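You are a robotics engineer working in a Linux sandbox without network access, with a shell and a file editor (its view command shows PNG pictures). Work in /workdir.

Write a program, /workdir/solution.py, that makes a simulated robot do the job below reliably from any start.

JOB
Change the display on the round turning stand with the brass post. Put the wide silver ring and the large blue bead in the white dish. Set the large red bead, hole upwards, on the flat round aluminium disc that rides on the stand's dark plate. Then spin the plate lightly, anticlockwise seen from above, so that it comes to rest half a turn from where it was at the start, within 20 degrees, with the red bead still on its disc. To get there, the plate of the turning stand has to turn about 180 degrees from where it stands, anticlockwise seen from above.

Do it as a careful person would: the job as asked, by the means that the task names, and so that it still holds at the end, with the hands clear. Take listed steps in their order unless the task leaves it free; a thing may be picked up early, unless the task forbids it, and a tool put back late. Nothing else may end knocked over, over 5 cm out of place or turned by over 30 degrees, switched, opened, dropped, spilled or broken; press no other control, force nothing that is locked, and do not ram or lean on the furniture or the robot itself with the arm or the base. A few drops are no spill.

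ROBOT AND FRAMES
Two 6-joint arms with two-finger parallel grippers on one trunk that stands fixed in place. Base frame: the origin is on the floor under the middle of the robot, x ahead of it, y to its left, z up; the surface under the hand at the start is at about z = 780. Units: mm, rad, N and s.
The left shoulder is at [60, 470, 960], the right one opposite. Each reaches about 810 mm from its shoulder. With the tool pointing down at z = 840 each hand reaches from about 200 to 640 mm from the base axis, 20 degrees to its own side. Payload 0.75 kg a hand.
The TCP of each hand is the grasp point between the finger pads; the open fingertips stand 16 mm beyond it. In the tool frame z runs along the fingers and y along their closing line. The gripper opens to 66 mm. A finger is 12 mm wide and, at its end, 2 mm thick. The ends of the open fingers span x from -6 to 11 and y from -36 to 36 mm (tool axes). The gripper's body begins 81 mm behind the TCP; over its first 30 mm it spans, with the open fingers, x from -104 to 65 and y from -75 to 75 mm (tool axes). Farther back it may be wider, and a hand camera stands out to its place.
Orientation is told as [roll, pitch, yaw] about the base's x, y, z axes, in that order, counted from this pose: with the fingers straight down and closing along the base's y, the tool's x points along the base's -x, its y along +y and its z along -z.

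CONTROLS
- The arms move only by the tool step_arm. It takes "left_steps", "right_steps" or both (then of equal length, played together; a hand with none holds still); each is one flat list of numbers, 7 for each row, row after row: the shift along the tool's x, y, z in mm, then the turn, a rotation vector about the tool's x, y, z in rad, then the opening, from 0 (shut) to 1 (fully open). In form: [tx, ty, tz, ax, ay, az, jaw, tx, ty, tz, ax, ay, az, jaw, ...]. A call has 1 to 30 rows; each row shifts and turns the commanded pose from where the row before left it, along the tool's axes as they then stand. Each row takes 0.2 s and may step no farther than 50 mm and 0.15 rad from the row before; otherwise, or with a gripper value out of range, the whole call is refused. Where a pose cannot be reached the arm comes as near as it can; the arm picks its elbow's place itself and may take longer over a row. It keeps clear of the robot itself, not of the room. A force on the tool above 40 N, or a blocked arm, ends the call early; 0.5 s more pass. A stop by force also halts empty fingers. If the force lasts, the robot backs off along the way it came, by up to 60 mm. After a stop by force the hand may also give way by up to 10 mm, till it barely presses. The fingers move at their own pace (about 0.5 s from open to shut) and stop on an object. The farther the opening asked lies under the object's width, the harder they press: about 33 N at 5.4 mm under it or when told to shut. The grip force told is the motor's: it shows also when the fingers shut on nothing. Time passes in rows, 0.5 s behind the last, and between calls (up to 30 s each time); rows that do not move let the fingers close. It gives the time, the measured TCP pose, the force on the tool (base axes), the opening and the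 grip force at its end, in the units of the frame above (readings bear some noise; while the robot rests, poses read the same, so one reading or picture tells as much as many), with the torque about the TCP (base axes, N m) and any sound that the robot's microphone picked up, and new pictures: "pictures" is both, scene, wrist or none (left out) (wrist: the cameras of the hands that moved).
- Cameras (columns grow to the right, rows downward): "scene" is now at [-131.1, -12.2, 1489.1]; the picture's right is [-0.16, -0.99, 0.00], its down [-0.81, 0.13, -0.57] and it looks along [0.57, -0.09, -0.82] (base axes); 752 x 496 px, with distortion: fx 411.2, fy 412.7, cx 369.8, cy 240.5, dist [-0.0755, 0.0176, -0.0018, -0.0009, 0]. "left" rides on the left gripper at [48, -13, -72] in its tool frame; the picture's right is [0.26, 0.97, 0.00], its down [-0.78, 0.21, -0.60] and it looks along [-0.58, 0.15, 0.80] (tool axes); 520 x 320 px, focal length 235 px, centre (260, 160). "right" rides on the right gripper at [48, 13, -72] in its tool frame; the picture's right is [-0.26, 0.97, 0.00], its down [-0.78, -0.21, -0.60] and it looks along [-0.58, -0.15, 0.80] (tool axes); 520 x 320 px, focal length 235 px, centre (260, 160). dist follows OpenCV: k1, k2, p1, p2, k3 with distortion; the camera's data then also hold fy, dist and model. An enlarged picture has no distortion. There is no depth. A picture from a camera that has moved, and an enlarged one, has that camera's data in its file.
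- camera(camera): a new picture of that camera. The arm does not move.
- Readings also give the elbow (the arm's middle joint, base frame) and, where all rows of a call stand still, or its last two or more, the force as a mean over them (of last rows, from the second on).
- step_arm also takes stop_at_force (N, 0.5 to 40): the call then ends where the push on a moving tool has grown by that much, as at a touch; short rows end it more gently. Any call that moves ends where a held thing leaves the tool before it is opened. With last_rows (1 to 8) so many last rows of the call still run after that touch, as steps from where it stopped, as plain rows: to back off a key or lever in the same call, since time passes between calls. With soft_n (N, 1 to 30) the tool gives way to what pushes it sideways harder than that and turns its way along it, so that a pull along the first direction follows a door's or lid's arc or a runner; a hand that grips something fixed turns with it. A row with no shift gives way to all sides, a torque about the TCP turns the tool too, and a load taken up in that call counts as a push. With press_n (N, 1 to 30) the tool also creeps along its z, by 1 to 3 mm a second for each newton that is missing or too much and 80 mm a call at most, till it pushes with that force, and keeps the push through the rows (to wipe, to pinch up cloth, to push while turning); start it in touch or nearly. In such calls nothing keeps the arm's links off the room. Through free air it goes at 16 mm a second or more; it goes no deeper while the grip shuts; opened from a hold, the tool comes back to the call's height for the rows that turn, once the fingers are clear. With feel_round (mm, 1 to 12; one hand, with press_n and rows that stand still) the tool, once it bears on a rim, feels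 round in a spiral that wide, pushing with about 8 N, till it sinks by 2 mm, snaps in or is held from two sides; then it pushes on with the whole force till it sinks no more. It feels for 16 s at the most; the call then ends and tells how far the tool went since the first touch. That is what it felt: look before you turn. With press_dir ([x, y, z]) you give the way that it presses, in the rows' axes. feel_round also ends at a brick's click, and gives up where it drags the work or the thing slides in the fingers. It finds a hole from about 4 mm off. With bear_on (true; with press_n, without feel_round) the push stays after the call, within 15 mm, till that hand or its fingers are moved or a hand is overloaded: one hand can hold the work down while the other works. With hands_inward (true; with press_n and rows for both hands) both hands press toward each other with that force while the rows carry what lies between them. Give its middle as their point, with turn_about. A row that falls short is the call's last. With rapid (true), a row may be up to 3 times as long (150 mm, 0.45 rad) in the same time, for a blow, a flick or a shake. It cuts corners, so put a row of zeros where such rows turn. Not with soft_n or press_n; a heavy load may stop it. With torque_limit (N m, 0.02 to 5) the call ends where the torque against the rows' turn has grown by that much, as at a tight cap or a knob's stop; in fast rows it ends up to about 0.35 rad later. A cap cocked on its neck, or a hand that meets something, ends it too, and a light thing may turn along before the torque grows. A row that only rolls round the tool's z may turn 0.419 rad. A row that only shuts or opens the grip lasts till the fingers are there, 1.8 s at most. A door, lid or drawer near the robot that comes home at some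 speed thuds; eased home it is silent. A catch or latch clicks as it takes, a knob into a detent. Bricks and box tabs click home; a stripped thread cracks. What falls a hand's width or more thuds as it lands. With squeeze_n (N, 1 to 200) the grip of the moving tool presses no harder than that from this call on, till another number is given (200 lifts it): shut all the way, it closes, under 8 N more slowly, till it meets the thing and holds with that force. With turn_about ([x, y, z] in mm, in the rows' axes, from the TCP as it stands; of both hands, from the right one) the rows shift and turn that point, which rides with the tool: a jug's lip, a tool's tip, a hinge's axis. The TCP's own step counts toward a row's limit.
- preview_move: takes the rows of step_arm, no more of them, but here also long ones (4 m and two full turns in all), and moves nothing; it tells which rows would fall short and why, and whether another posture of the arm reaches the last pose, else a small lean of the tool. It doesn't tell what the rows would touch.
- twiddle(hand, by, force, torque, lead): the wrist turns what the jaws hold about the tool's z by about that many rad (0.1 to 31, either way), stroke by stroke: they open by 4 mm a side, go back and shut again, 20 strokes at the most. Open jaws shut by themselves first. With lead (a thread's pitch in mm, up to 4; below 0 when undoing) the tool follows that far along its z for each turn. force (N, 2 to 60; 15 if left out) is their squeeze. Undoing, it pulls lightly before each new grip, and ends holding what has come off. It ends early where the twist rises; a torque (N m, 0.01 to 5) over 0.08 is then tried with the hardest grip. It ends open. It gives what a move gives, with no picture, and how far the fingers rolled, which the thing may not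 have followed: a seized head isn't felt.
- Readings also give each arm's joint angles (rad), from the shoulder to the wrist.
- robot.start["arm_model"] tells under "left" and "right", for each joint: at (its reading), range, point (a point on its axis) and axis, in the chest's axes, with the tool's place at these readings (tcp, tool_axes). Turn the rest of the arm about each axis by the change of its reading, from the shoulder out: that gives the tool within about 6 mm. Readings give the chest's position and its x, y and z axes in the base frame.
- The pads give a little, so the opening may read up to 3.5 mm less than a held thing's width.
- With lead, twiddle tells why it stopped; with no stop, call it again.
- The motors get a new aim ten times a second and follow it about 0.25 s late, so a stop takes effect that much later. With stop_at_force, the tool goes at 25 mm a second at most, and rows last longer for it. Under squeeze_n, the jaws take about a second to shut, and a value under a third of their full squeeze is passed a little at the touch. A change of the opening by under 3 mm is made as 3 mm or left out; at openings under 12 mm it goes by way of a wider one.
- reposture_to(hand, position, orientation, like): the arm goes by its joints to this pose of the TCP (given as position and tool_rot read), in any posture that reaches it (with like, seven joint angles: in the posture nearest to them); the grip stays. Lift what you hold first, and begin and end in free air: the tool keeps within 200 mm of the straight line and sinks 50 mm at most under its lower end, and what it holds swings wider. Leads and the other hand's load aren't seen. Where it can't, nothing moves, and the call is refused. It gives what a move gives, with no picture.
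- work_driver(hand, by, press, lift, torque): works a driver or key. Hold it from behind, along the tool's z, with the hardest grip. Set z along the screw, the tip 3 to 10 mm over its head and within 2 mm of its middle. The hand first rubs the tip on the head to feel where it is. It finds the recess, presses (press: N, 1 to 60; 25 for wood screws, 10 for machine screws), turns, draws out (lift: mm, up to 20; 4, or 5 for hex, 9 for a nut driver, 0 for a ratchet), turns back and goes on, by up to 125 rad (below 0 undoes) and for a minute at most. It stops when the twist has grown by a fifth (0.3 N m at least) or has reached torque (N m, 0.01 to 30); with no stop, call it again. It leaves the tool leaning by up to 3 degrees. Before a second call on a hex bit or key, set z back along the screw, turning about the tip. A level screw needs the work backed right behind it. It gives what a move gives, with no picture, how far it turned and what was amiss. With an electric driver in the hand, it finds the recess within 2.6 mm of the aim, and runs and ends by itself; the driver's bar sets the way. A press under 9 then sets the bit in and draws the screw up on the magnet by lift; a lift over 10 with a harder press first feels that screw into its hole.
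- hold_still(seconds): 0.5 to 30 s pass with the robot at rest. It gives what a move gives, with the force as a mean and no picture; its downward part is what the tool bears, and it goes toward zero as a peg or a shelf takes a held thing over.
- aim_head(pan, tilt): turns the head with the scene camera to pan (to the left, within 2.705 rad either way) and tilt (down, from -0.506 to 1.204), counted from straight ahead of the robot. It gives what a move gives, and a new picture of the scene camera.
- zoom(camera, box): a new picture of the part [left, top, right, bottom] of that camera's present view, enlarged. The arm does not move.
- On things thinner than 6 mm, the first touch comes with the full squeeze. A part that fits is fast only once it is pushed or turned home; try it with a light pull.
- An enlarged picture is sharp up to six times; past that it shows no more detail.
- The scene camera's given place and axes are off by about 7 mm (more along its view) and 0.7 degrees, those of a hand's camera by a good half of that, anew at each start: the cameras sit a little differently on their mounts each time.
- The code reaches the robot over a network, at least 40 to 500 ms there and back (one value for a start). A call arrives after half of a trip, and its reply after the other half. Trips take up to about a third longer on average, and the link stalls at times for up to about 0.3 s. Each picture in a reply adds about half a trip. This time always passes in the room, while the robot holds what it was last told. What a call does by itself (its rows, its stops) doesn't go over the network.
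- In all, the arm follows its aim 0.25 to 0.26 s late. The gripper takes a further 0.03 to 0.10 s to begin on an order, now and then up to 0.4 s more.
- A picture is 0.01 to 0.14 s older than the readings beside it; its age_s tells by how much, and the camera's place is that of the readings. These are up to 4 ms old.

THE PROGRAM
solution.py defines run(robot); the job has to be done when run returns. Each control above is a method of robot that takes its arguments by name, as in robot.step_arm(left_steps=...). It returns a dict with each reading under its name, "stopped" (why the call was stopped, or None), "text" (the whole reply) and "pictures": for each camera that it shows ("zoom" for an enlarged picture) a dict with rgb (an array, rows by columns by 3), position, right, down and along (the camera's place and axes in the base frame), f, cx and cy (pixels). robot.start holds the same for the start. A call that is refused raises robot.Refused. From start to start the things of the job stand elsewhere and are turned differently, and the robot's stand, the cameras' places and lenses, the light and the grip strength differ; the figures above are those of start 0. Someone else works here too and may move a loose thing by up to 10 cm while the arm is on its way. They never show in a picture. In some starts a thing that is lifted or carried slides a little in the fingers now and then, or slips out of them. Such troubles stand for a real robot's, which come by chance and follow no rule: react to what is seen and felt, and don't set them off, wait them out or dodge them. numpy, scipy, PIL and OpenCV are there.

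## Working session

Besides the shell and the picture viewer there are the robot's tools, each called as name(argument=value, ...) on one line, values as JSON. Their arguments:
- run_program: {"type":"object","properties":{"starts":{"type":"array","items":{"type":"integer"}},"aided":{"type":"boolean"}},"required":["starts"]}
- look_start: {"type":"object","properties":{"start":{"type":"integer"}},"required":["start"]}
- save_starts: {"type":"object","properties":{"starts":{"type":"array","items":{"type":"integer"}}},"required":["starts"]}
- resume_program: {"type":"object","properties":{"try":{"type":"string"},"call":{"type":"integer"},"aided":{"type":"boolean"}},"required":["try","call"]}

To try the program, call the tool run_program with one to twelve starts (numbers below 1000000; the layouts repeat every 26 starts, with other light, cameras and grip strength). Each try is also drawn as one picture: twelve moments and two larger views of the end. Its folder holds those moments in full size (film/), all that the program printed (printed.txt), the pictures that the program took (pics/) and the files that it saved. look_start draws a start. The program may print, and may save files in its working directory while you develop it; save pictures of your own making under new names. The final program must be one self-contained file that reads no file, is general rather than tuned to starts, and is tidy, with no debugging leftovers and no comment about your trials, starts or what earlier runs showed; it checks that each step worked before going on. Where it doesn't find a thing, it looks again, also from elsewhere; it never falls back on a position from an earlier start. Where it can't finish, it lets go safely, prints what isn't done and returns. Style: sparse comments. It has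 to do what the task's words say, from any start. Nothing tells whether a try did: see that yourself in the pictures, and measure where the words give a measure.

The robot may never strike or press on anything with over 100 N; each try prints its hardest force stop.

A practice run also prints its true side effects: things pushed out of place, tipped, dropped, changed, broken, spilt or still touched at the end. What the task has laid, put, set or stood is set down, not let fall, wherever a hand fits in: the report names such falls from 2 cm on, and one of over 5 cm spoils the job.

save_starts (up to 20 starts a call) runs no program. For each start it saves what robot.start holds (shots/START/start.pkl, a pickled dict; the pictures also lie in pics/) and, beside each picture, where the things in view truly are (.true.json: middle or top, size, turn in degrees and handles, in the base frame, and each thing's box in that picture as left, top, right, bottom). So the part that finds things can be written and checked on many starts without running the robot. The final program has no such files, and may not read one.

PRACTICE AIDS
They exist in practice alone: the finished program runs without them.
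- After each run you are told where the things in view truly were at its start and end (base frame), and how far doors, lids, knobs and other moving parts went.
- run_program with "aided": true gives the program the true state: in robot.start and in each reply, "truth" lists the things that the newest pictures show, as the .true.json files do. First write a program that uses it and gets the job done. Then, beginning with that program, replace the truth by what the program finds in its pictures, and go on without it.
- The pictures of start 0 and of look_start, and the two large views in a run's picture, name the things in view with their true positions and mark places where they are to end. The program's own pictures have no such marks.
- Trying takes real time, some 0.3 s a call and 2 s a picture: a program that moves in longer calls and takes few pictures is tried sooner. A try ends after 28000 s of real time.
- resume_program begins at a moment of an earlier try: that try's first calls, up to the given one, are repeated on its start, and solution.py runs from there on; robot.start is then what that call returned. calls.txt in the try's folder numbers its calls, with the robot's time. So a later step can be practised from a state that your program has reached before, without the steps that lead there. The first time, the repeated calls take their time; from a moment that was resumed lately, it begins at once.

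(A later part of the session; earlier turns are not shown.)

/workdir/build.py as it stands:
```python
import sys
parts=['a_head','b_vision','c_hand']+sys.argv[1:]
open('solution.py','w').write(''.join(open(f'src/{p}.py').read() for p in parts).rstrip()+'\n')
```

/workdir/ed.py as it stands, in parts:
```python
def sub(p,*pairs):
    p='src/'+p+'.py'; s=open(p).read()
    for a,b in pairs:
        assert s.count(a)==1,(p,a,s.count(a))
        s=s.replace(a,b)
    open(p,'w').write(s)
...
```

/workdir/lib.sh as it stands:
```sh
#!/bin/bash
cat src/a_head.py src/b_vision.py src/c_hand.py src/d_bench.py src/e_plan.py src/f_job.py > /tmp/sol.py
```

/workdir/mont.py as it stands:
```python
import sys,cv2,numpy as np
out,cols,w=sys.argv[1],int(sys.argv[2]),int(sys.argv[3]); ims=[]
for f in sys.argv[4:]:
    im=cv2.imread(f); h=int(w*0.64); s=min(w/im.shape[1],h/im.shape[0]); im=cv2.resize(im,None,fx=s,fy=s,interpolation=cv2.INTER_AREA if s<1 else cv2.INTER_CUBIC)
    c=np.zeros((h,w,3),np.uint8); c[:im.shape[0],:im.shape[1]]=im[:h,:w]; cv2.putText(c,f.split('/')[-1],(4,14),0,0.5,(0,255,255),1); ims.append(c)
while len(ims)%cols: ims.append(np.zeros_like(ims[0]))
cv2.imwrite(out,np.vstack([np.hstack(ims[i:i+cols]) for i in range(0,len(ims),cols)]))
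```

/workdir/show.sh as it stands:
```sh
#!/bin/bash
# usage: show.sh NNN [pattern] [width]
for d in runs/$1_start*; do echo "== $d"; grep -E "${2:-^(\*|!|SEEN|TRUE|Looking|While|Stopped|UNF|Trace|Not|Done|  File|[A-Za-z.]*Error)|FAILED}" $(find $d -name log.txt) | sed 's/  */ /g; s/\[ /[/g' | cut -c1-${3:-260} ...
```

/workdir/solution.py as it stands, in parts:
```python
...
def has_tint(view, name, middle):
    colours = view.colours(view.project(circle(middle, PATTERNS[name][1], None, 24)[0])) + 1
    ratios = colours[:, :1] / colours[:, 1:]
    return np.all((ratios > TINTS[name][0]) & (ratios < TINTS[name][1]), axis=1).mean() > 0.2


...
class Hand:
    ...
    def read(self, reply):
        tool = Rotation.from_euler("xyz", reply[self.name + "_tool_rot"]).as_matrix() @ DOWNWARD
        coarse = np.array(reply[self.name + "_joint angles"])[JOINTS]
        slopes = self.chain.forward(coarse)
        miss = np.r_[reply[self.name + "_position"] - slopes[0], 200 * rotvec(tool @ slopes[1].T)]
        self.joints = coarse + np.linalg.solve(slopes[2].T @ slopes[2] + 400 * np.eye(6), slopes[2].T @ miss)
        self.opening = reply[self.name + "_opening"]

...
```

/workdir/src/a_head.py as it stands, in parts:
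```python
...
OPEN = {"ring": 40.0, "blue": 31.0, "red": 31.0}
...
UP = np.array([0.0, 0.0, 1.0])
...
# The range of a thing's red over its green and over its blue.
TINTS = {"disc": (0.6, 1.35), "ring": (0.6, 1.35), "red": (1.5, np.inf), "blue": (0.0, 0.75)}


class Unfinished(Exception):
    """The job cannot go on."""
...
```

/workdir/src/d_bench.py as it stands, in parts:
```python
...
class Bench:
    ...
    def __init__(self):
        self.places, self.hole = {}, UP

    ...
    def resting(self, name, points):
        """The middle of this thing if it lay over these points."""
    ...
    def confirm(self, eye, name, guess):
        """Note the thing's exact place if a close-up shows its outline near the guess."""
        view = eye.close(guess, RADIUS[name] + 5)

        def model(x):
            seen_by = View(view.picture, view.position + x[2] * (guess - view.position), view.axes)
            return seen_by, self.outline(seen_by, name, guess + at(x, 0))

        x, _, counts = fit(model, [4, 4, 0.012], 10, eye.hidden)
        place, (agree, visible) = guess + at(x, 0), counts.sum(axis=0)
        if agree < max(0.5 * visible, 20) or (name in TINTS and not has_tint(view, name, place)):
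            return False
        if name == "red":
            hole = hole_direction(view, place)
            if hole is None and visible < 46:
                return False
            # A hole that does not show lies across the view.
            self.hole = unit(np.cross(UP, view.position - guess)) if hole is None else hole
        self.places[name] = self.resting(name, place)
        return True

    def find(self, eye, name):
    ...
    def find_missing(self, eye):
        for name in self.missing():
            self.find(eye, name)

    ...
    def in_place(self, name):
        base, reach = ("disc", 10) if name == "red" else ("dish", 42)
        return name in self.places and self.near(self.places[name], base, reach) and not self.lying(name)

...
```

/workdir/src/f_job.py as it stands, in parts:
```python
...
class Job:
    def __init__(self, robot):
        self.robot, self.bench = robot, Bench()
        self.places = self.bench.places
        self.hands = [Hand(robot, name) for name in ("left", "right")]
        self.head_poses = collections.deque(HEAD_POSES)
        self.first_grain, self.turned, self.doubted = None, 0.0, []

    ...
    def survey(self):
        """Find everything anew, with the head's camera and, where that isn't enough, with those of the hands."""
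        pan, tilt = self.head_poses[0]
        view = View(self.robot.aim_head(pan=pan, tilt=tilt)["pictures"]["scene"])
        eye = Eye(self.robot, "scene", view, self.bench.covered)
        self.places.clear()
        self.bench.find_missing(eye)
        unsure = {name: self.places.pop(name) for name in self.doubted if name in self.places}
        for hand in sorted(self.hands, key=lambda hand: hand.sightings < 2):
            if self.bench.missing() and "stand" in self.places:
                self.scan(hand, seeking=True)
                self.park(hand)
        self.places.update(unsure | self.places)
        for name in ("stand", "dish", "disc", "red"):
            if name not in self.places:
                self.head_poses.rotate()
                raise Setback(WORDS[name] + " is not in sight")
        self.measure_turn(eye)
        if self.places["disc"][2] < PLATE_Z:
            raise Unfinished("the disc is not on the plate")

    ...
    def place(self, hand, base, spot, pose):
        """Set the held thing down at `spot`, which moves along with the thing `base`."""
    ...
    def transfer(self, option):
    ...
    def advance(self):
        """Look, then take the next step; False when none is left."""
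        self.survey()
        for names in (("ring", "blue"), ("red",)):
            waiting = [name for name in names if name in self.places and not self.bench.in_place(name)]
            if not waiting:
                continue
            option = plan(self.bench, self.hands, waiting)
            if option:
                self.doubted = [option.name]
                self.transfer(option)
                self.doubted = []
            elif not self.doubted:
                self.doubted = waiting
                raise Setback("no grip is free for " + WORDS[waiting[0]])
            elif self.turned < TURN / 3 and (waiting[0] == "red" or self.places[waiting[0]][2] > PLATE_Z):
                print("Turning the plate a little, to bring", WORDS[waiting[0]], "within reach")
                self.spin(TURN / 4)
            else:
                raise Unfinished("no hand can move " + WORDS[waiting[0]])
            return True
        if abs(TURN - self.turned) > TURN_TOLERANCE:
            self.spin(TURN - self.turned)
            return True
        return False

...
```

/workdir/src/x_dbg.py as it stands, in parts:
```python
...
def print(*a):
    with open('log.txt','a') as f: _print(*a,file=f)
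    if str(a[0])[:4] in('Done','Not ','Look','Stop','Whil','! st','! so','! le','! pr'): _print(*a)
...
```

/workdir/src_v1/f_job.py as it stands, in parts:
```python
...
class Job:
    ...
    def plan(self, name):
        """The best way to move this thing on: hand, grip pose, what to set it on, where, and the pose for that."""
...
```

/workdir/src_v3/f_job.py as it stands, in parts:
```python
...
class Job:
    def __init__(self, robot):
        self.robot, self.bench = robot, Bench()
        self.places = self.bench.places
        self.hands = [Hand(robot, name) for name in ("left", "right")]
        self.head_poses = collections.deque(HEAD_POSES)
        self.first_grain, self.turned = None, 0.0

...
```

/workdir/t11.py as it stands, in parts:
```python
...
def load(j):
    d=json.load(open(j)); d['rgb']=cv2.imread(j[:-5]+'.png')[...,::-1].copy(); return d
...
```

```bash
cd /workdir; ls runs/029_start7; ls runs/029_start7/pics | sed -n 1,90p | grep png | tr '\n' ' '; ./show.sh 029 | sed -n '/start7/,$p' | head -40
```

```text
calls.txt
film
film.png
log.txt
pics
printed.txt
solution.py
000_left.png 000_right.png 000_scene.png 006_scene.png 007_zoom.png 008_zoom.png 009_zoom.png 011_zoom.png 015_left.png 016_zoom.png 019_left.png 025_zoom.png 028_right.png 032_right.png 036_right.png 039_right.png 049_right.png 076_scene.png 077_zoom.png 078_zoom.png 079_zoom.png 083_left.png 084_zoom.png 085_zoom.png 086_zoom.png 089_left.png 099_left.png 103_left.png 111_left.png 129_left.png 136_left.png 154_scene.png 155_zoom.png 156_zoom.png 157_zoom.png 160_left.png 161_zoom.png 168_right.png 171_right.png 175_right.png 178_right.png 185_right.png 212_scene.png 213_zoom.png 214_zoom.png == runs/029_start7
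* missing after scene ['ring']
SEEN stand [360 -50 813] e[-9. 1.6] dish [277 130 792] e[1.8 -0.8] disc [318 -50 813] e[0.2 0.1] red [262 -262 787] e[-0.2 1.2] blue [360 -100 819] e[0. 0.1] ring [409 -50 815] e[0.7 -0.7] hole 5 turned 0.0 -0.0 missing [] call 19 t 22
* plan blue right 6.3 [351.9 -97.2 815.5] p 0.3 231 dish [269.9 113.7 791.5] p 0.3 265
! drop blue [265.7 8.7 828.1]
Looking again, because dropped on purpose
* missing after scene ['ring']
SEEN stand [360 -50 813] e[-9. 1.6] dish [277 130 792] e[1.8 -0.7] disc [335 -24 813] e[-0.2 -0.3] red [262 -262 787] e[-0. 1.3] blue [276 3 787] e[-0.8 1.1] ring [409 -51 815] e[0.4 -0.6] hole 3 turned -1.0 -0.9 missing [] call 78 t 95
* plan blue left 7.2 [266.2 5.7 782. ] p 0.0 -36 dish [282.9 117.8 790. ] p 0.0 122
* missing after scene ['ring']
SEEN stand [360 -50 813] e[-9. 1.6] dish [277 130 792] e[2. -1.1] disc [335 -24 813] e[-0.2 -0.3] red [262 -262 787] e[-0.1 1.2] blue [291 114 795] e[1.6 -0.8] ring [409 -51 815] e[0.4 -0.6] hole 3 turned -1.0 -0.9 missing [] call 141 t 172
* plan ring right -3.5 [398.9 -48.8 813.5] p 0.3 320 stand [276.2 -137.2 781.5] p 0.3 236
! drop ring [350.6 -129.6 828.5]
Looking again, because dropped on purpose
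* missing after left ['ring']
* missing after left ['ring']
* missing after left ['ring']
SEEN stand [360 -50 813] e[-9. 1.6] dish [277 130 792] e[2. -1.] disc [331 -28 813] e[0.2 -0.4] red [262 -262 787] e[-0.1 1.1] blue [291 114 795] e[1.6 -1. ] ring [351 -142 783] e[-7.5 23. ] tilt 180 hole 5 turned 9.5 9.3 missing [] call 206 t 258
* plan ring right 3.8 [336.1 -115.4 814.2] p 0.45 232 dish [269.5 146.6 790.2] p 0.45 281
 look 26 r ring FAILED [15 48] rest [85 95] tip [-0.1 -0.1 0.1] tgt [-3.6 -17.8] call 215
Looking again, because the silver ring is not seen where it was
* missing after left ['ring']
* missing after left ['ring']
* missing after left ['ring']
SEEN stand [360 -50 813] e[-9. 1.6] dish [277 130 792] e[2. -1.] disc [331 -28 813] e[0.2 -0.4] red [262 -262 787] e[-0. 1.2] blue [291 114 795] e[1.6 -1. ] ring [351 -142 783] e[-7.2 23.2] tilt 180 hole 3 turned 9.5 9.3 missing [] call 242 t 306
* plan ring right 3.5 [337.2 -116.3 814.2] p 0.45 202 dish [269.5 146.6 790.2] p 0.45 281
 look 33 r ring FAILED [17 48] rest [100 100] tip [0. -0.1 -0. ] tgt [-4. -11.4] call 251
Looking again, because the silver ring is not seen where it was
* missing after left ['ring']
* missing after left ['ring']
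* missing after left ['ring']
SEEN stand [360 -50 813] e[-9. 1.6] dish [277 130 792] e[2. -1.1] disc [331 -28 813] e[0.1 -0.4] red [262 -262 787] e[-0. 1.3] blue [291 114 795] e[1.6 -1. ] ring [351 -142 783] e[-7.5 23.2] tilt 180 hole 3 turned 9.0 9.3 missing [] call 278 t 352
* plan ring right 3.1 [334.9 -114.7 814.2] p 0.45 262 dish [269.5 146.6 790.2] p 0.45 281
 look 40 r ring FAILED [12 48] rest [111 127] tip [0. 0.1 -0. ] tgt [-1.8 4.9] call 287
Looking again, because the silver ring is not seen where it was
* missing after left ['ring']
* missing after left ['ring']
* missing after left ['ring']
SEEN stand [360 -50 813] e[-9. 1.6] dish [277 130 792] e[2. -1.] disc [331 -28 813] e[0.2 -0.4] red [262 -262 787] e[0. 1.2] blue [291 114 795] e[1.6 -0.8] ring [351 -142 783] e[-7.5 22.9] tilt 180 hole 3 turned 9.5 9.3 missing [] call 315 t 402
* plan ring right 2.7 [333.5 -115.2 814.2] p 0.45 292 dish [269.5 146.6 790.2] p 0.45 281
```

```bash
cd /workdir; ls runs/029_start7/pics | grep png | sed -n 40,75p | tr '\n' ' '; sed -n 205,262p runs/029_start7/calls.txt | cut -c1-150
```

```text
175_right.png 178_right.png 185_right.png 212_scene.png 213_zoom.png 214_zoom.png 215_zoom.png 218_left.png 219_zoom.png 222_left.png 223_zoom.png 224_zoom.png 228_left.png 229_zoom.png 232_left.png 233_zoom.png 239_right.png 242_right.png 245_right.png 251_scene.png 252_zoom.png 253_zoom.png 254_zoom.png 257_left.png 258_zoom.png 261_left.png 262_zoom.png 263_zoom.png 267_left.png 268_zoom.png 271_left.png 272_zoom.png 278_right.png 281_right.png 284_right.png 289_scene.png 205 255.8 s preview_move
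206 258.9 s step_arm
207 262.1 s preview_move
208 265.9 s step_arm
209 266.7 s step_arm
210 267.0 s preview_move
211 270.0 s step_arm
212 270.8 s step_arm
213 271.1 s preview_move
214 273.7 s step_arm
215 274.4 s step_arm
216 274.7 s preview_move
217 276.7 s step_arm
218 276.8 s preview_move
219 280.2 s step_arm
220 281.3 s aim_head
221 281.4 s zoom
222 281.6 s zoom
223 282.0 s zoom
224 282.8 s preview_move
225 286.9 s step_arm
226 287.7 s step_arm
227 288.0 s zoom
228 288.5 s preview_move
229 291.7 s step_arm
230 292.5 s step_arm
231 292.8 s zoom
232 293.3 s zoom
233 293.5 s preview_move
234 297.3 s step_arm
235 298.1 s step_arm
236 298.3 s zoom
237 298.9 s preview_move
238 301.9 s step_arm
239 302.6 s step_arm
240 302.9 s zoom
241 303.1 s preview_move
242 306.3 s step_arm
243 309.6 s preview_move
244 313.4 s step_arm
245 314.2 s step_arm
246 314.5 s preview_move
247 317.4 s step_arm
248 318.2 s step_arm
249 318.5 s preview_move
250 320.7 s step_arm
251 321.5 s step_arm
252 321.7 s preview_move
253 323.7 s step_arm
254 323.8 s preview_move
255 326.8 s step_arm
256 327.9 s aim_head
257 328.0 s zoom
258 328.2 s zoom
259 328.6 s zoom
260 329.3 s preview_move
261 333.5 s step_arm
262 334.3 s step_arm
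```

```bash
cd /workdir; P=runs/029_start7/pics; python mont.py /tmp/m.png 3 520 $P/212_scene.png $P/214_zoom.png $P/218_left.png $P/228_left.png $P/232_left.png $P/233_zoom.png $P/239_right.png $P/242_right.png $P/245_right.png
```

```text
(no output)
```

View /tmp/m.png

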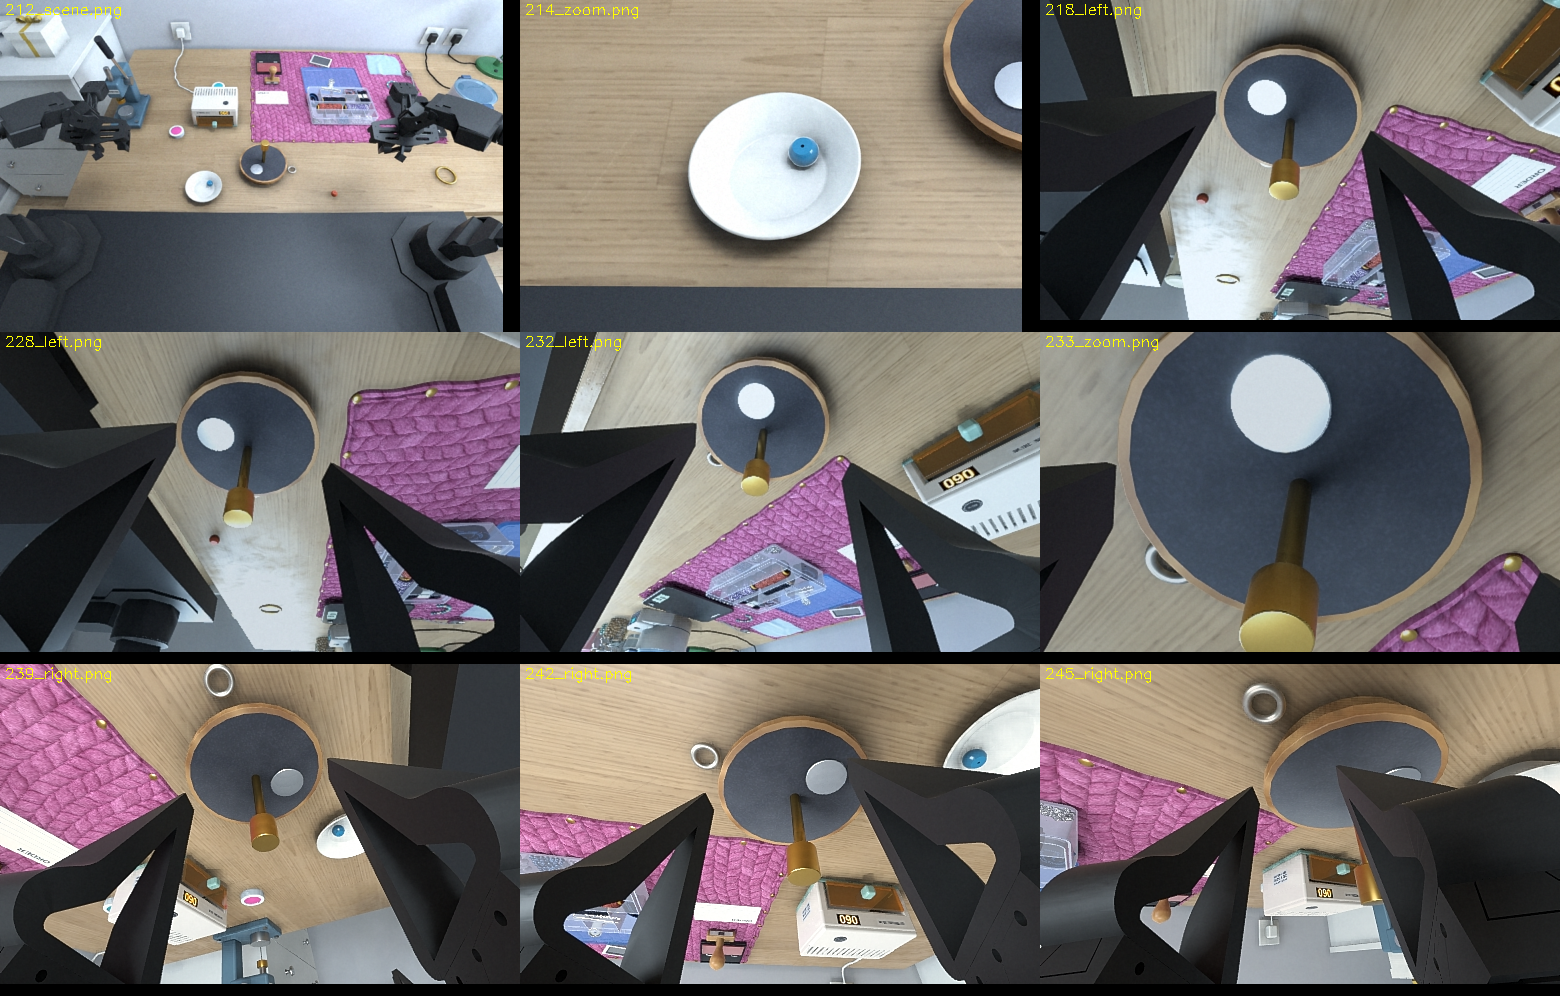

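```bash
cd /workdir; cp -r src src_v4; ./lib.sh; time python t11.py 'runs/02[678]_*' > /tmp/t11.txt; tail -4 /tmp/t11.txt; cat > /tmp/st.py <<'E'
import pickle,numpy as np
R=pickle.load(open('/tmp/R.pkl','rb'))
for n in ('ring','blue','red','disc'):
    S=[(r[n][2][-1][0],r[n][2][-1][1],r[n][1][2],f) for f,r in R if r[n][0]]
    a=np.array([s[0] for s in S]); print(n,len(S),len(R),np.bincount(a//4*4)[20::4])
    for s in sorted(S)[:14]: print('   ',s[0],s[1],s[2],s[3][5:-11])
E
python /tmp/st.py
```

```text
disc R/G [ 85.5  94.6 143.7] B/G [ 69.  106.  114.7] R/B [ 75.2  89.6 208.2]
ring R/G [ 89.1  95.7 112.3] B/G [ 79.9 100.  106.9] R/B [ 83.9  95.6 140.5]
blue R/G [33.8 40.2 61.4] B/G [124.7 133.3 141. ] R/B [24.9 30.2 45.2]
red R/G [181.8 205.8 229.4] B/G [62.5 71.3 82. ] R/B [221.7 288.  343.9]
ring 141 146 [ 1  1  4 11 28 39 40 17]
    20 20 815.0 026_start204/pics/006
    25 25 815.0 026_start200/pics/006
    29 43 791.0 026_start208/pics/248
    29 44 791.0 026_start208/pics/084
    29 44 791.0 026_start208/pics/272
    31 43 791.0 026_start208/pics/142
    32 43 791.0 026_start208/pics/061
    33 44 791.0 026_start208/pics/201
    34 34 815.0 027_start211/pics/006
    34 34 815.0 027_start211/pics/064
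    34 40 791.0 027_start210/pics/071
    34 41 791.0 026_start207/pics/136
    35 39 791.0 027_start210/pics/132
    35 39 791.0 027_start210/pics/199
blue 142 146 [ 0  1  5  1  4  8 42 81]
    26 26 819.0 028_start221/pics/006
    28 28 819.0 028_start221/pics/066
    28 28 819.0 028_start221/pics/093
    29 30 819.0 026_start209/pics/065
    29 31 819.0 026_start208/pics/006
    31 31 819.0 026_start209/pics/006
    35 36 819.0 026_start207/pics/006
    36 36 819.0 026_start201/pics/006
    36 36 819.0 026_start201/pics/067
    39 48 819.0 026_start202/pics/006
    39 48 819.0 028_start218/pics/006
    41 48 819.0 026_start203/pics/073
    41 48 819.0 028_start225/pics/071
    42 42 819.0 026_start207/pics/071
red 135 146 [ 0  0  2  6 14 27 22 64]
    31 31 822.0 028_start225/pics/252
    31 48 787.0 026_start205/pics/136
    32 38 822.0 026_start203/pics/250
    32 48 787.0 026_start205/pics/195
    34 35 822.0 026_start205/pics/266
    34 48 787.0 026_start206/pics/127
    34 48 787.0 028_start224/pics/006
    35 48 787.0 027_start210/pics/006
    36 36 822.0 027_start212/pics/250
    36 38 822.0 028_start221/pics/284
    36 48 787.0 027_start210/pics/132
    37 37 822.0 026_start209/pics/258
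    37 48 787.0 026_start206/pics/077
    37 48 787.0 027_start210/pics/071
disc 146 146 [  0   8  11   0   2   3   7 115]
    24 24 813.5 028_start222/pics/283
    25 25 813.5 027_start216/pics/293
    25 25 813.5 028_start220/pics/271
    26 26 813.5 026_start202/pics/197
    26 26 813.5 027_start213/pics/218
    26 26 813.5 028_start225/pics/252
    27 27 813.5 026_start207/pics/268
    27 33 813.5 027_start217/pics/259
    28 28 813.5 026_start206/pics/209
    28 28 813.5 026_start209/pics/258
    28 28 813.5 027_start215/pics/201
    29 29 813.5 027_start211/pics/192
    29 29 813.5 028_start223/pics/275
    30 30 813.5 026_start201/pics/266
real	0m55.609s
user	1m42.704s
sys	0m3.995s
```

```bash
cd /workdir; cat > /tmp/e1.py <<'E'
import sys; sys.path.insert(0,'/workdir')
from ed import *
sub('src/a_head.py',
 ('''TINTS = {"disc": (0.6, 1.35), "ring": (0.6, 1.35), "red": (1.5, np.inf), "blue": (0.0, 0.75)}
''','''TINTS = {"disc": (0.6, 1.35), "ring": (0.6, 1.35), "red": (1.5, np.inf), "blue": (0.0, 0.75)}
# With fewer points of its outline in sight, a loose thing is sought from elsewhere too.
SURE = 32
'''))
sub('src/d_bench.py',
 ('self.places, self.hole = {}, UP','self.places, self.leads, self.doubted, self.hole = {}, {}, [], UP'),
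 ('''"""Note the thing's exact place if a close-up shows its outline near the guess."""''',
  '''"""Note a lead if a close-up shows the thing's outline near the guess; True if that settles its place."""'''),
 ('''        if agree < max(0.5 * visible, 20) or (name in TINTS and not has_tint(view, name, place)):
            return False
''','''        support = min(agree, SURE - 1) if eye.camera == "scene" and name in self.doubted else agree
        if agree < max(0.5 * visible, 20) or support <= self.leads.get(name, [0])[0]:
            return False
        if name in TINTS and not has_tint(view, name, place):
            return False
'''),
 ('''        self.places[name] = self.resting(name, place)
        return True
''','''        self.leads[name] = support, self.resting(name, place)
        if support >= SURE or name not in OPEN:
            self.places[name] = self.leads[name][1]
        return name in self.places
'''))
sub('src/f_job.py',
 ('self.first_grain, self.turned, self.doubted = None, 0.0, []','self.first_grain, self.turned = None, 0.0'),
 ('''        self.places.clear()
        self.bench.find_missing(eye)
        unsure = {name: self.places.pop(name) for name in self.doubted if name in self.places}
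''','''        self.places.clear()
        self.bench.leads.clear()
        self.bench.find_missing(eye)
'''),
 ('self.places.update(unsure | self.places)','self.places.update({name: place for name, (_, place) in self.bench.leads.items()})'),
 ('''                self.doubted = [option.name]
                self.transfer(option)
                self.doubted = []
            elif not self.doubted:
                self.doubted = waiting
''','''                bench.doubted = [] if option.name in bench.doubted else [option.name]
                self.transfer(option)
                bench.doubted = []
            elif not bench.doubted:
                bench.doubted = waiting
'''),
 ('''        self.survey()
        for names in (("ring", "blue"), ("red",)):
            waiting = [name for name in names if name in self.places and not self.bench.in_place(name)]
            if not waiting:
                continue
            option = plan(self.bench, self.hands, waiting)
''','''        bench = self.bench
        self.survey()
        for names in (("ring", "blue"), ("red",)):
            waiting = [name for name in names if name in self.places and not bench.in_place(name)]
            if not waiting:
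                continue
            option = plan(bench, self.hands, waiting)
'''))
E
python /tmp/e1.py; python build.py d_bench e_plan f_job x_dbg x_drop; grep -n doubted solution.py
```

```text
858:        self.first_grain, self.turned, self.doubted = None, 0.0, []
948:        unsure = {name: self.places.pop(name) for name in self.doubted if name in self.places}
1098:                self.doubted = [option.name]
1100:                self.doubted = []
1101:            elif not self.doubted:
1102:                self.doubted = waitingTraceback (most recent call last):
  File "/tmp/e1.py", line 3, in <module>
    sub('src/a_head.py',
    ~~~^^^^^^^^^^^^^^^^^
     ('''TINTS = {"disc": (0.6, 1.35), "ring": (0.6, 1.35), "red": (1.5, np.inf), "blue": (0.0, 0.75)}
     ^^^^^^^^^^^^^^^^^^^^^^^^^^^^^^^^^^^^^^^^^^^^^^^^^^^^^^^^^^^^^^^^^^^^^^^^^^^^^^^^^^^^^^^^^^^^^^^^^
    ...<2 lines>...
    SURE = 32
    ^^^^^^^^^
    '''))
    ^^^^^
  File "/workdir/ed.py", line 2, in sub
    p='src/'+p+'.py'; s=open(p).read()
                        ~~~~^^^
FileNotFoundError: [Errno 2] No such file or directory: 'src/src/a_head.py.py'
```

```bash
cd /workdir; sed -i "s#'src/a_head.py'#'a_head'#; s#'src/d_bench.py'#'d_bench'#; s#'src/f_job.py'#'f_job'#" /tmp/e1.py; python /tmp/e1.py; python build.py d_bench e_plan f_job x_dbg x_drop; grep -n "doubted\|leads" solution.py
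```

```text
603:        self.places, self.leads, self.doubted, self.hole = {}, {}, [], UP
674:        support = min(agree, SURE - 1) if eye.camera == "scene" and name in self.doubted else agree
675:        if agree < max(0.5 * visible, 20) or support <= self.leads.get(name, [0])[0]:
685:        self.leads[name] = support, self.resting(name, place)
687:            self.places[name] = self.leads[name][1]
954:        self.bench.leads.clear()
960:        self.places.update({name: place for name, (_, place) in self.bench.leads.items()})
1106:                bench.doubted = [] if option.name in bench.doubted else [option.name]
1108:                bench.doubted = []
1109:            elif not bench.doubted:
1110:                bench.doubted = waiting
```

run_program(starts=[7,219,17], aided=true)

```text
start 7: the program ran to its end; ended at 487 s after 416 calls; force stops 0; side effects: none; picture: runs/030_start7/film.png
truly, at the start (base frame, mm): wide silver ring middle [409.0, -50.0, 815.0], turned 13.0 degrees; trinket dish middle [277.0, 130.0, 792.0], turned -54.0 degrees; large blue ceramic bead middle [360.0, -100.0, 819.0], turned 41.0 degrees; large red ceramic bead middle [262.0, -262.0, 787.0], turned -110.0 degrees; aluminium pendant blank middle [318.0, -50.0, 813.0], turned -90.0 degrees; plate of the turning stand middle [360.0, -50.0, 813.0], turned to -0.0 degrees (shut 0.0, open 360.0); turning display stand middle [360.0, -50.0, 790.0], turned -90.0 degrees; start key of the UV lamp middle [565.0, 75.0, 869.0], slid to -0.0 (shut 0.0, open 2.0); tray of the UV lamp middle [565.0, 115.0, 802.0], slid to 0.0 (shut 0.0, open 92.0); UV resin lamp middle [595.0, 115.0, 824.0], turned -90.0 degrees; mould of pink resin gel middle [505.0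, 250.0, 788.0], turned -90.0 degrees; silver flower link middle [559.0, -252.0, 789.0], turned -114.0 degrees; silver flower link middle [572.0, -244.0, 788.0], turned -42.0 degrees; spool of rust brown waxed thread middle [610.0, -305.0, 805.0], turned -90.0 degrees; spool of purple and white waxed thread middle [611.0, -406.0, 805.0], turned -90.0 degrees; bead box middle [630.0, -350.0, 805.0], turned -90.0 degrees
truly, at the end (base frame, mm): wide silver ring middle [284.0, 134.0, 791.0], turned -23.0 degrees; trinket dish middle [275.0, 124.0, 792.0], turned -56.0 degrees; large blue ceramic bead middle [278.0, 103.0, 795.0], turned 40.0 degrees; large red ceramic bead middle [397.0, -53.0, 822.0], turned -130.0 degrees; aluminium pendant blank middle [401.0, -53.0, 813.0], turned 88.0 degrees; plate of the turning stand middle [359.0, -51.0, 813.0], turned to 178.7 degrees (shut 0.0, open 360.0); mould of pink resin gel middle [505.0, 250.0, 788.0], turned -90.0 degrees; lever of the embossing press middle [577.0, 402.0, 1015.0], turned to -0.0 degrees (shut 0.0, open 76.0); ram of the press middle [575.0, 440.0, 927.0], slid to -0.0 (shut 0.0, open 40.0); turning display stand middle [359.0, -51.0, 790.0], turned -90.0 degrees; brass bangle middle [330.0, -650.0, 784.0], turned -90.0 degrees; spool of rust brown waxed thread middle [610.0, -305.0, 805.0], turned -90.0 degrees; spool of purple and white waxed thread middle [611.0, -406.0, 805.0], turned -90.0 degrees; bead box middle [630.0, -350.0, 805.0], turned -90.0 degrees; tray of the UV lamp middle [565.0, 115.0, 802.0], slid to 0.0 (shut 0.0, open 92.0); start key of the UV lamp middle [565.0, 75.0, 869.0], slid to -0.0 (shut 0.0, open 2.0)
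truly, parts that move: plate of the turning stand turns from 0 (shut) to 360 (open) degrees: -0 at the start, -0 to 178.7 on the way, 178.7 at the end; start key of the UV lamp slides from 0 (shut) to 2 (open) mm: -0 at the start, -0 to -0 on the way, -0 at the end; tray of the UV lamp slides from 0 (shut) to 92 (open) mm: 0 at the start, 0 to 0 on the way, 0 at the end; lever of the embossing press turns from 0 (shut) to 76 (open) degrees: -0 at the start, -0 to -0 on the way, -0 at the end; ram of the press slides from 0 (shut) to 40 (open) mm: -0 at the start, -0 to -0 on the way, -0 at the end
Looking again, because dropped on purpose
Looking again, because dropped on purpose
Looking again, because dropped on purpose
Done; the plate turned 179 degrees.

start 219: the program ran to its end; ended at 417 s after 344 calls; force stops 0; side effects: none; picture: runs/030_start219/film.png
truly, at the start (base frame, mm): wide silver ring middle [460.0, 10.0, 815.0], turned 6.0 degrees; trinket dish middle [378.0, 221.0, 792.0], turned -41.0 degrees; large blue ceramic bead middle [402.0, 63.0, 819.0], turned -141.0 degrees; large red ceramic bead middle [355.0, -95.0, 787.0], turned 122.0 degrees; aluminium pendant blank middle [376.0, 1.0, 813.0], turned 131.0 degrees; plate of the turning stand middle [410.0, 0.0, 813.0], turned to -0.0 degrees (shut 0.0, open 360.0); turning display stand middle [410.0, 0.0, 790.0], turned -90.0 degrees; start key of the UV lamp middle [615.0, 125.0, 869.0], slid to -0.0 (shut 0.0, open 2.0); mould of pink resin gel middle [555.0, 300.0, 788.0], turned -90.0 degrees; tray of the UV lamp middle [615.0, 165.0, 802.0], slid to 0.0 (shut 0.0, open 92.0); UV resin lamp middle [645.0, 165.0, 824.0], turned -90.0 degrees; silver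 flower link middle [622.0, -194.0, 788.0], turned -42.0 degrees; lever of the embossing press middle [627.0, 452.0, 1015.0], turned to -0.0 degrees (shut 0.0, open 76.0); spool of rust brown waxed thread middle [660.0, -255.0, 805.0], turned -90.0 degrees
truly, at the end (base frame, mm): wide silver ring middle [425.0, 273.0, 791.0], turned 95.0 degrees; trinket dish middle [436.0, 262.0, 792.0], turned -37.0 degrees; large blue ceramic bead middle [451.0, 247.0, 795.0], turned -122.0 degrees; large red ceramic bead middle [444.0, 0.0, 822.0], turned -120.0 degrees; aluminium pendant blank middle [444.0, 1.0, 813.0], turned -45.0 degrees; plate of the turning stand middle [410.0, 0.0, 813.0], turned to 183.3 degrees (shut 0.0, open 360.0); mould of pink resin gel middle [555.0, 300.0, 788.0], turned -90.0 degrees; brass bangle middle [380.0, -600.0, 784.0], turned -90.0 degrees; lever of the embossing press middle [627.0, 452.0, 1015.0], turned to -0.0 degrees (shut 0.0, open 76.0); ram of the press middle [625.0, 490.0, 927.0], slid to -0.0 (shut 0.0, open 40.0); turning display stand middle [410.0, 0.0, 790.0], turned -90.0 degrees; start key of the UV lamp middle [615.0, 125.0, 869.0], slid to -0.0 (shut 0.0, open 2.0); spool of purple and white waxed thread middle [661.0, -356.0, 805.0], turned -90.0 degrees; tray of the UV lamp middle [615.0, 165.0, 802.0], slid to 0.0 (shut 0.0, open 92.0); spool of rust brown waxed thread middle [660.0, -255.0, 805.0], turned -90.0 degrees; UV resin lamp middle [645.0, 165.0, 824.0], turned -90.0 degrees
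truly, parts that move: plate of the turning stand turns from 0 (shut) to 360 (open) degrees: -0 at the start, -5.8 to 183.3 on the way, 183.3 at the end; start key of the UV lamp slides from 0 (shut) to 2 (open) mm: -0 at the start, -0 to -0 on the way, -0 at the end; tray of the UV lamp slides from 0 (shut) to 92 (open) mm: 0 at the start, 0 to 0 on the way, 0 at the end; lever of the embossing press turns from 0 (shut) to 76 (open) degrees: -0 at the start, -0 to -0 on the way, -0 at the end; ram of the press slides from 0 (shut) to 40 (open) mm: -0 at the start, -0 to -0 on the way, -0 at the end
Looking again, because dropped on purpose
Looking again, because dropped on purpose
Looking again, because dropped on purpose
Done; the plate turned 183 degrees.

start 17: the program ran to its end; ended at 643 s after 488 calls; force stops 0; side effects: none; picture: runs/030_start17/film.png
truly, at the start (base frame, mm): wide silver ring middle [375.0, 9.0, 815.0], turned 176.0 degrees; trinket dish middle [384.0, 105.0, 792.0], turned 169.0 degrees; large blue ceramic bead middle [388.0, -103.0, 819.0], turned -68.0 degrees; large red ceramic bead middle [277.0, -196.0, 787.0], turned -158.0 degrees; aluminium pendant blank middle [308.0, -46.0, 813.0], turned -105.0 degrees; plate of the turning stand middle [360.0, -50.0, 813.0], turned to 0.0 degrees (shut 0.0, open 360.0); turning display stand middle [360.0, -50.0, 790.0], turned -90.0 degrees; start key of the UV lamp middle [565.0, 75.0, 869.0], slid to -0.0 (shut 0.0, open 2.0); tray of the UV lamp middle [565.0, 115.0, 802.0], slid to 0.0 (shut 0.0, open 92.0); UV resin lamp middle [595.0, 115.0, 824.0], turned -90.0 degrees; silver flower link middle [558.0, -265.0, 787.0], turned -48.0 degrees;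 silver flower link middle [559.0, -252.0, 789.0], turned -114.0 degrees; silver flower link middle [572.0, -244.0, 788.0], turned -42.0 degrees; mould of pink resin gel middle [505.0, 250.0, 788.0], turned -90.0 degrees; spool of rust brown waxed thread middle [610.0, -305.0, 805.0], turned -90.0 degrees; spool of purple and white waxed thread middle [611.0, -406.0, 805.0], turned -90.0 degrees
truly, at the end (base frame, mm): wide silver ring middle [375.0, 90.0, 791.0], turned -170.0 degrees; trinket dish middle [384.0, 105.0, 792.0], turned 169.0 degrees; large blue ceramic bead middle [404.0, 107.0, 795.0], turned -103.0 degrees; large red ceramic bead middle [413.0, -50.0, 822.0], turned -157.0 degrees; aluminium pendant blank middle [412.0, -51.0, 813.0], turned 78.0 degrees; plate of the turning stand middle [360.0, -50.0, 813.0], turned to 182.8 degrees (shut 0.0, open 360.0); mould of pink resin gel middle [505.0, 250.0, 788.0], turned -90.0 degrees; lever of the embossing press middle [577.0, 402.0, 1015.0], turned to -0.0 degrees (shut 0.0, open 76.0); ram of the press middle [575.0, 440.0, 927.0], slid to -0.0 (shut 0.0, open 40.0); turning display stand middle [360.0, -50.0, 790.0], turned -90.0 degrees; brass bangle middle [330.0, -650.0, 784.0], turned -90.0 degrees; silver flower link middle [572.0, -244.0, 788.0], turned -42.0 degrees; spool of rust brown waxed thread middle [610.0, -305.0, 805.0], turned -90.0 degrees; spool of purple and white waxed thread middle [611.0, -406.0, 805.0], turned -90.0 degrees; tray of the UV lamp middle [565.0, 115.0, 802.0], slid to 0.0 (shut 0.0, open 92.0); start key of the UV lamp middle [565.0, 75.0, 869.0], slid to -0.0 (shut 0.0, open 2.0)
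truly, parts that move: plate of the turning stand turns from 0 (shut) to 360 (open) degrees: 0 at the start, -7 to 182.8 on the way, 182.8 at the end; start key of the UV lamp slides from 0 (shut) to 2 (open) mm: -0 at the start, -0 to -0 on the way, -0 at the end; tray of the UV lamp slides from 0 (shut) to 92 (open) mm: 0 at the start, 0 to 0 on the way, 0 at the end; lever of the embossing press turns from 0 (shut) to 76 (open) degrees: -0 at the start, -0 to -0 on the way, -0 at the end; ram of the press slides from 0 (shut) to 40 (open) mm: -0 at the start, -0 to -0 on the way, -0 at the end
Looking again, because dropped on purpose
Looking again, because dropped on purpose
Looking again, because dropped on purpose
Looking again, because the red bead is not seen where it was
! preview 313 right hand would fall short: row 21, 22, 23 (row 21: the arm can't take that pose from this posture; short by 4.0 mm and 0.105 rad; another posture of the arm reaches the last pose)
Looking again, because the arm would fall short
Done; the plate turned 183 degrees.
```

```bash
cd /workdir; ./show.sh 030 | cut -c1-250 | awk '/== /{p=($0 !~ /219/)} p'
```

```text
== runs/030_start17
SEEN stand [360 -50 813] e[-4. 10.9] dish [384 105 792] e[-1.3 0.4] disc [308 -46 813] e[-0.2 -0.5] red [277 -196 787] e[0.6 -1.4] blue [388 -103 819] e[0.1 -0.1] ring [375 9 815] e[-0.9 -0.2] hole 5 turned 0.0 0.0 missing [] call 8 t 7
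* plan ring left 8.2 [370.5 18.7 812.8] p 0.15 109 dish [369.9 125.1 788.8] p 0.15 131
! drop ring [370.3 102.4 827.7]
Looking again, because dropped on purpose
* missing after scene ['ring']
* missing after left ['ring']
SEEN stand [360 -50 813] e[-4.1 10.9] dish [384 105 792] e[-1.4 0.6] disc [308 -42 813] e[0.2 -0.2] red [277 -196 787] e[0.7 -1.3] blue [384 -105 819] e[-0.2 -0.5] ring [375 90 791] e[-2.2 1.3] hole 5 turned -5.5 -5.3 missing [] call 64 t 88
* plan blue right 4.9 [381. -93. 816.9] p 0.6 229 dish [379.4 136.7 792.9] p 0.6 242
! drop blue [303.6 -28.2 830.5]
Looking again, because dropped on purpose
* missing after scene ['blue']
SEEN stand [360 -50 813] e[-4.1 10.9] dish [384 105 792] e[-1.4 0.5] disc [324 -88 813] e[-0.3 -0.1] red [277 -196 787] e[0.6 -1.3] ring [375 90 791] e[-2.1 0.7] blue [391 -100 819] e[1. 0.7] hole 5 turned 50.0 49.9 missing [] call 145 t 192
* plan blue right 3.7 [389.3 -86.9 816.9] p 0.6 229 dish [398.7 117.5 792.9] p 0.6 210
SEEN stand [360 -50 813] e[-4.1 10.9] dish [384 105 792] e[-1.4 0.5] disc [324 -88 813] e[-0.4 0. ] red [277 -196 787] e[0.7 -1.4] blue [404 107 795] e[-1.4 0.8] ring [375 90 791] e[-2.1 0.7] hole 4 turned 49.5 49.7 missing [] call 202 t 264
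* plan red right 8.0 [274.1 -185.8 782.8] p 0.15 233 disc [319.9 -76.4 817.8] p 0.15 236
! drop red [303.2 -129.1 830.8]
Looking again, because dropped on purpose
* missing after scene ['red']
SEEN stand [360 -50 813] e[-4.1 10.9] dish [384 105 792] e[-1.4 0.5] disc [324 -88 813] e[-0.4 0. ] blue [404 107 795] e[-1.4 1. ] ring [375 90 791] e[-2.1 0.7] red [319 -151 789] e[-0. -4.2] tilt 90 hole 90 turned 49.5 49.7 missing [] call 250 t 333
* plan red right -4.2 [317. -144.4 785.5] p 0.75 177 stand [313.5 -143.2 784.2] p -0.45 141
 look 32 r red FAILED [19 44] rest [0 0] tip [0. -0.1 0.1] tgt [-2.9 -7.2] call 275
Looking again, because the red bead is not seen where it was
SEEN stand [360 -50 813] e[-4.1 10.9] dish [384 105 792] e[-1.4 0.5] disc [324 -88 813] e[-0.4 -0. ] red [311 -158 789] e[1.7 -1. ] tilt 90 blue [404 107 795] e[-1.3 0.7] ring [375 90 791] e[-2.1 0.7] hole 87 turned 49.5 49.7 missing [] call 282 t 37
* plan red right -3.3 [307.4 -146.7 784.2] p -0.45 132 stand [309.4 -146.1 785.5] p 0.75 247
! preview 313 right hand would fall short: row 21, 22, 23 (row 21: the arm can't take that pose from this posture; short by 4.0 mm and 0.105 rad; another posture of the arm reaches the last pose)
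 look 38 r stand FAILED [9 10] rest [20 20] tip [0. 0. 0.2] tgt [0. 0.1] call 319
 look 39 r stand FAILED [6 6] rest [0 0] tip [0.1 0.1 0.1] tgt [-0. 0.] call 324
Looking again, because the arm would fall short
* missing after scene ['red']
SEEN stand [360 -50 813] e[-4.1 10.9] dish [384 105 792] e[-1.4 0.5] disc [324 -88 813] e[-0.4 0. ] blue [404 107 795] e[-1.3 0.7] ring [375 90 791] e[-2.1 0.7] red [311 -155 789] e[1. -2.1] tilt 90 hole 88 turned 49.5 49.7 missing [] call 349 t 462
* plan red right -5.7 [306.6 -145. 784.2] p -0.45 138 stand [307.6 -144.1 785.5] p 0.75 277
SEEN stand [360 -50 813] e[-4.1 10.9] dish [384 105 792] e[-1.4 0.5] disc [324 -88 813] e[-0.4 0. ] red [316 -155 787] e[0.1 -0.6] blue [404 107 795] e[-1.3 0.7] ring [375 90 791] e[-2.1 0.7] hole 5 turned 50.0 49.7 missing [] call 401 t 532
* plan red right 6.8 [312.6 -144.2 782.8] p 0.15 217 disc [319.9 -76.4 817.8] p 0.15 236
SEEN stand [360 -50 813] e[-4.1 10.9] dish [384 105 792] e[-1.4 0.5] disc [324 -88 813] e[-0.4 -0. ] red [323 -89 822] e[0.8 -1.1] blue [404 107 795] e[-1.2 0.7] ring [375 90 791] e[-2.1 0.7] hole 4 turned 49.5 49.8 missing [] call 455 t 594
* missing after scene ['red']
SEEN stand [360 -50 813] e[-4.3 11.1] dish [384 105 792] e[-1.2 0.3] disc [412 -51 813] e[-0.4 0.7] blue [404 107 795] e[-1.1 0.5] ring [375 90 791] e[-1.9 0.4] red [413 -50 822] e[0.9 -0.4] hole 8 turned 183.0 182.8 missing [] call 488 t 643
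Done; the plate turned 183 degrees.
* misses [6.5 7. 7.6 9.5] 2.230711569770604
== runs/030_start7
* missing after scene ['ring']
SEEN stand [360 -50 813] e[-9. 1.6] dish [277 130 792] e[1.8 -0.8] disc [318 -50 813] e[0.2 0.1] red [262 -262 787] e[-0.2 1.2] blue [360 -100 819] e[0. 0.1] ring [409 -50 815] e[0.5 -0.6] hole 3 turned 0.0 -0.0 missing [] call 19 t 22
* plan blue right 6.3 [351.9 -97.2 815.5] p 0.3 231 dish [269.9 113.7 791.5] p 0.3 265
! drop blue [266.6 7.9 828.4]
Looking again, because dropped on purpose
* missing after scene ['blue', 'ring']
SEEN stand [360 -50 813] e[-9. 1.6] dish [277 130 792] e[1.7 -0.7] disc [318 -52 813] e[0.3 0.2] red [262 -262 787] e[-0.1 1.2] blue [281 4 787] e[-1.3 0.9] ring [409 -48 815] e[0.4 -0.6] hole 5 turned 3.0 2.9 missing [] call 75 t 92
* plan blue left 7.8 [271.8 5.6 783.5] p 0.3 144 dish [270.5 111.2 791.5] p 0.3 120
* missing after scene ['ring']
SEEN stand [360 -50 813] e[-9. 1.6] dish [275 127 792] e[2.2 -0.7] disc [318 -52 813] e[0.2 0.2] red [262 -262 787] e[-0.1 1.3] blue [278 106 795] e[1.4 -0.2] ring [409 -48 815] e[0.3 -0.6] hole 3 turned 3.0 2.9 missing [] call 132 t 157
* plan ring right 5.1 [398.9 -44.9 814.2] p 0.45 306 dish [278.7 139.8 790.2] p 0.45 250
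! drop ring [286.1 -122. 831.5]
Looking again, because dropped on purpose
* missing after scene ['ring']
* missing after left ['ring']
* missing after left ['ring']
* missing after left ['ring']
* missing after left ['ring']
SEEN stand [360 -50 813] e[-9. 1.5] dish [275 127 792] e[2.2 -0.7] disc [318 -56 813] e[0.6 0.3] red [262 -262 787] e[-0.1 1.3] blue [278 106 795] e[1.4 -0.2] ring [296 -121 783] e[-1.3 -0.5] hole 3 turned 9.5 9.3 missing [] call 201 t 247
* plan ring right 4.3 [287.1 -117.8 782.2] p 0.45 237 dish [278.6 139.8 790.2] p 0.45 250
SEEN stand [360 -50 813] e[-8.9 1.6] dish [275 124 792] e[1.3 -0.7] disc [318 -56 813] e[0.5 0.3] red [262 -262 787] e[-0. 1.3] blue [278 103 795] e[1.4 0.2] ring [284 134 791] e[0.6 -0.4] hole 3 turned 9.0 9.3 missing [] call 250 t 297
* plan red right 7.3 [253.8 -258.9 782.8] p 0.15 197 disc [310.4 -54. 817.8] p 0.15 194
! drop red [268.4 -199.9 829.7]
Looking again, because dropped on purpose
* missing after scene ['red']
SEEN stand [360 -50 813] e[-9. 1.6] dish [275 124 792] e[1.4 -0.7] disc [318 -56 813] e[0.6 0.3] blue [278 103 795] e[1.4 0.1] ring [284 134 791] e[0.6 -0.4] red [270 -213 789] e[-0.6 -2.8] tilt 90 hole 88 turned 9.0 9.3 missing [] call 293 t 346
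* plan red right -5.5 [259.2 -215.6 784.2] p -0.45 227 stand [259.6 -212.3 785.5] p 0.75 291
 look 42 r stand FAILED [0 25] rest [31 31] tip [-0.2 0.2 0.1] tgt [0. 0.] call 333
SEEN stand [360 -50 813] e[-9. 1.6] dish [275 124 792] e[1.4 -0.7] disc [318 -56 813] e[0.5 0.2] red [273 -214 787] e[-0.3 1.3] tilt 180 blue [278 103 795] e[1.4 0.2] ring [284 134 791] e[0.5 -0.5] hole 5 turned 9.0 9.3 missing [] call 348 t 406
* plan red right 7.0 [264.3 -210.5 782.8] p 0.15 231 disc [310.4 -54. 817.8] p 0.15 194
SEEN stand [360 -50 813] e[-8.9 1.6] dish [275 124 792] e[1.3 -0.7] disc [318 -54 813] e[0.5 -0.3] red [322 -54 822] e[0.7 -0. ] tilt 180 blue [278 103 795] e[1.4 0.1] ring [284 134 791] e[0.5 -0.5] hole 6 turned 7.0 7.2 missing [] call 392 t 452
* missing after scene ['red']
SEEN stand [359 -51 813] e[-9. 1.4] dish [275 124 792] e[1.4 -0.5] disc [401 -53 813] e[-1. 0.] blue [278 103 795] e[1.3 0.4] ring [284 134 791] e[0.6 -0.2] red [397 -53 822] e[1.2 -0.3] tilt 180 hole 6 turned 179.0 178.7 missing [] call 416 t 486
Done; the plate turned 179 degrees.
* misses [8.7 10.2 11.7 13.5] 2.042328106677622
```

```bash
cd /workdir; python build.py d_bench e_plan f_job; awk 'length>120' solution.py | wc -l; wc -l solution.py; python -m pyflakes solution.py 2>&1 | head; grep -n "open(\|truth\|pickle" solution.py; python -c "import ast;ast.parse(open('solution.py').read())"; md5sum solution.py; cp solution.py solution_v2.py
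```

```text
0
1150 solution.py
python3.13: No module named pyflakes
044cb40e676dc20da6c4951b9c0a64d2  solution.py
```

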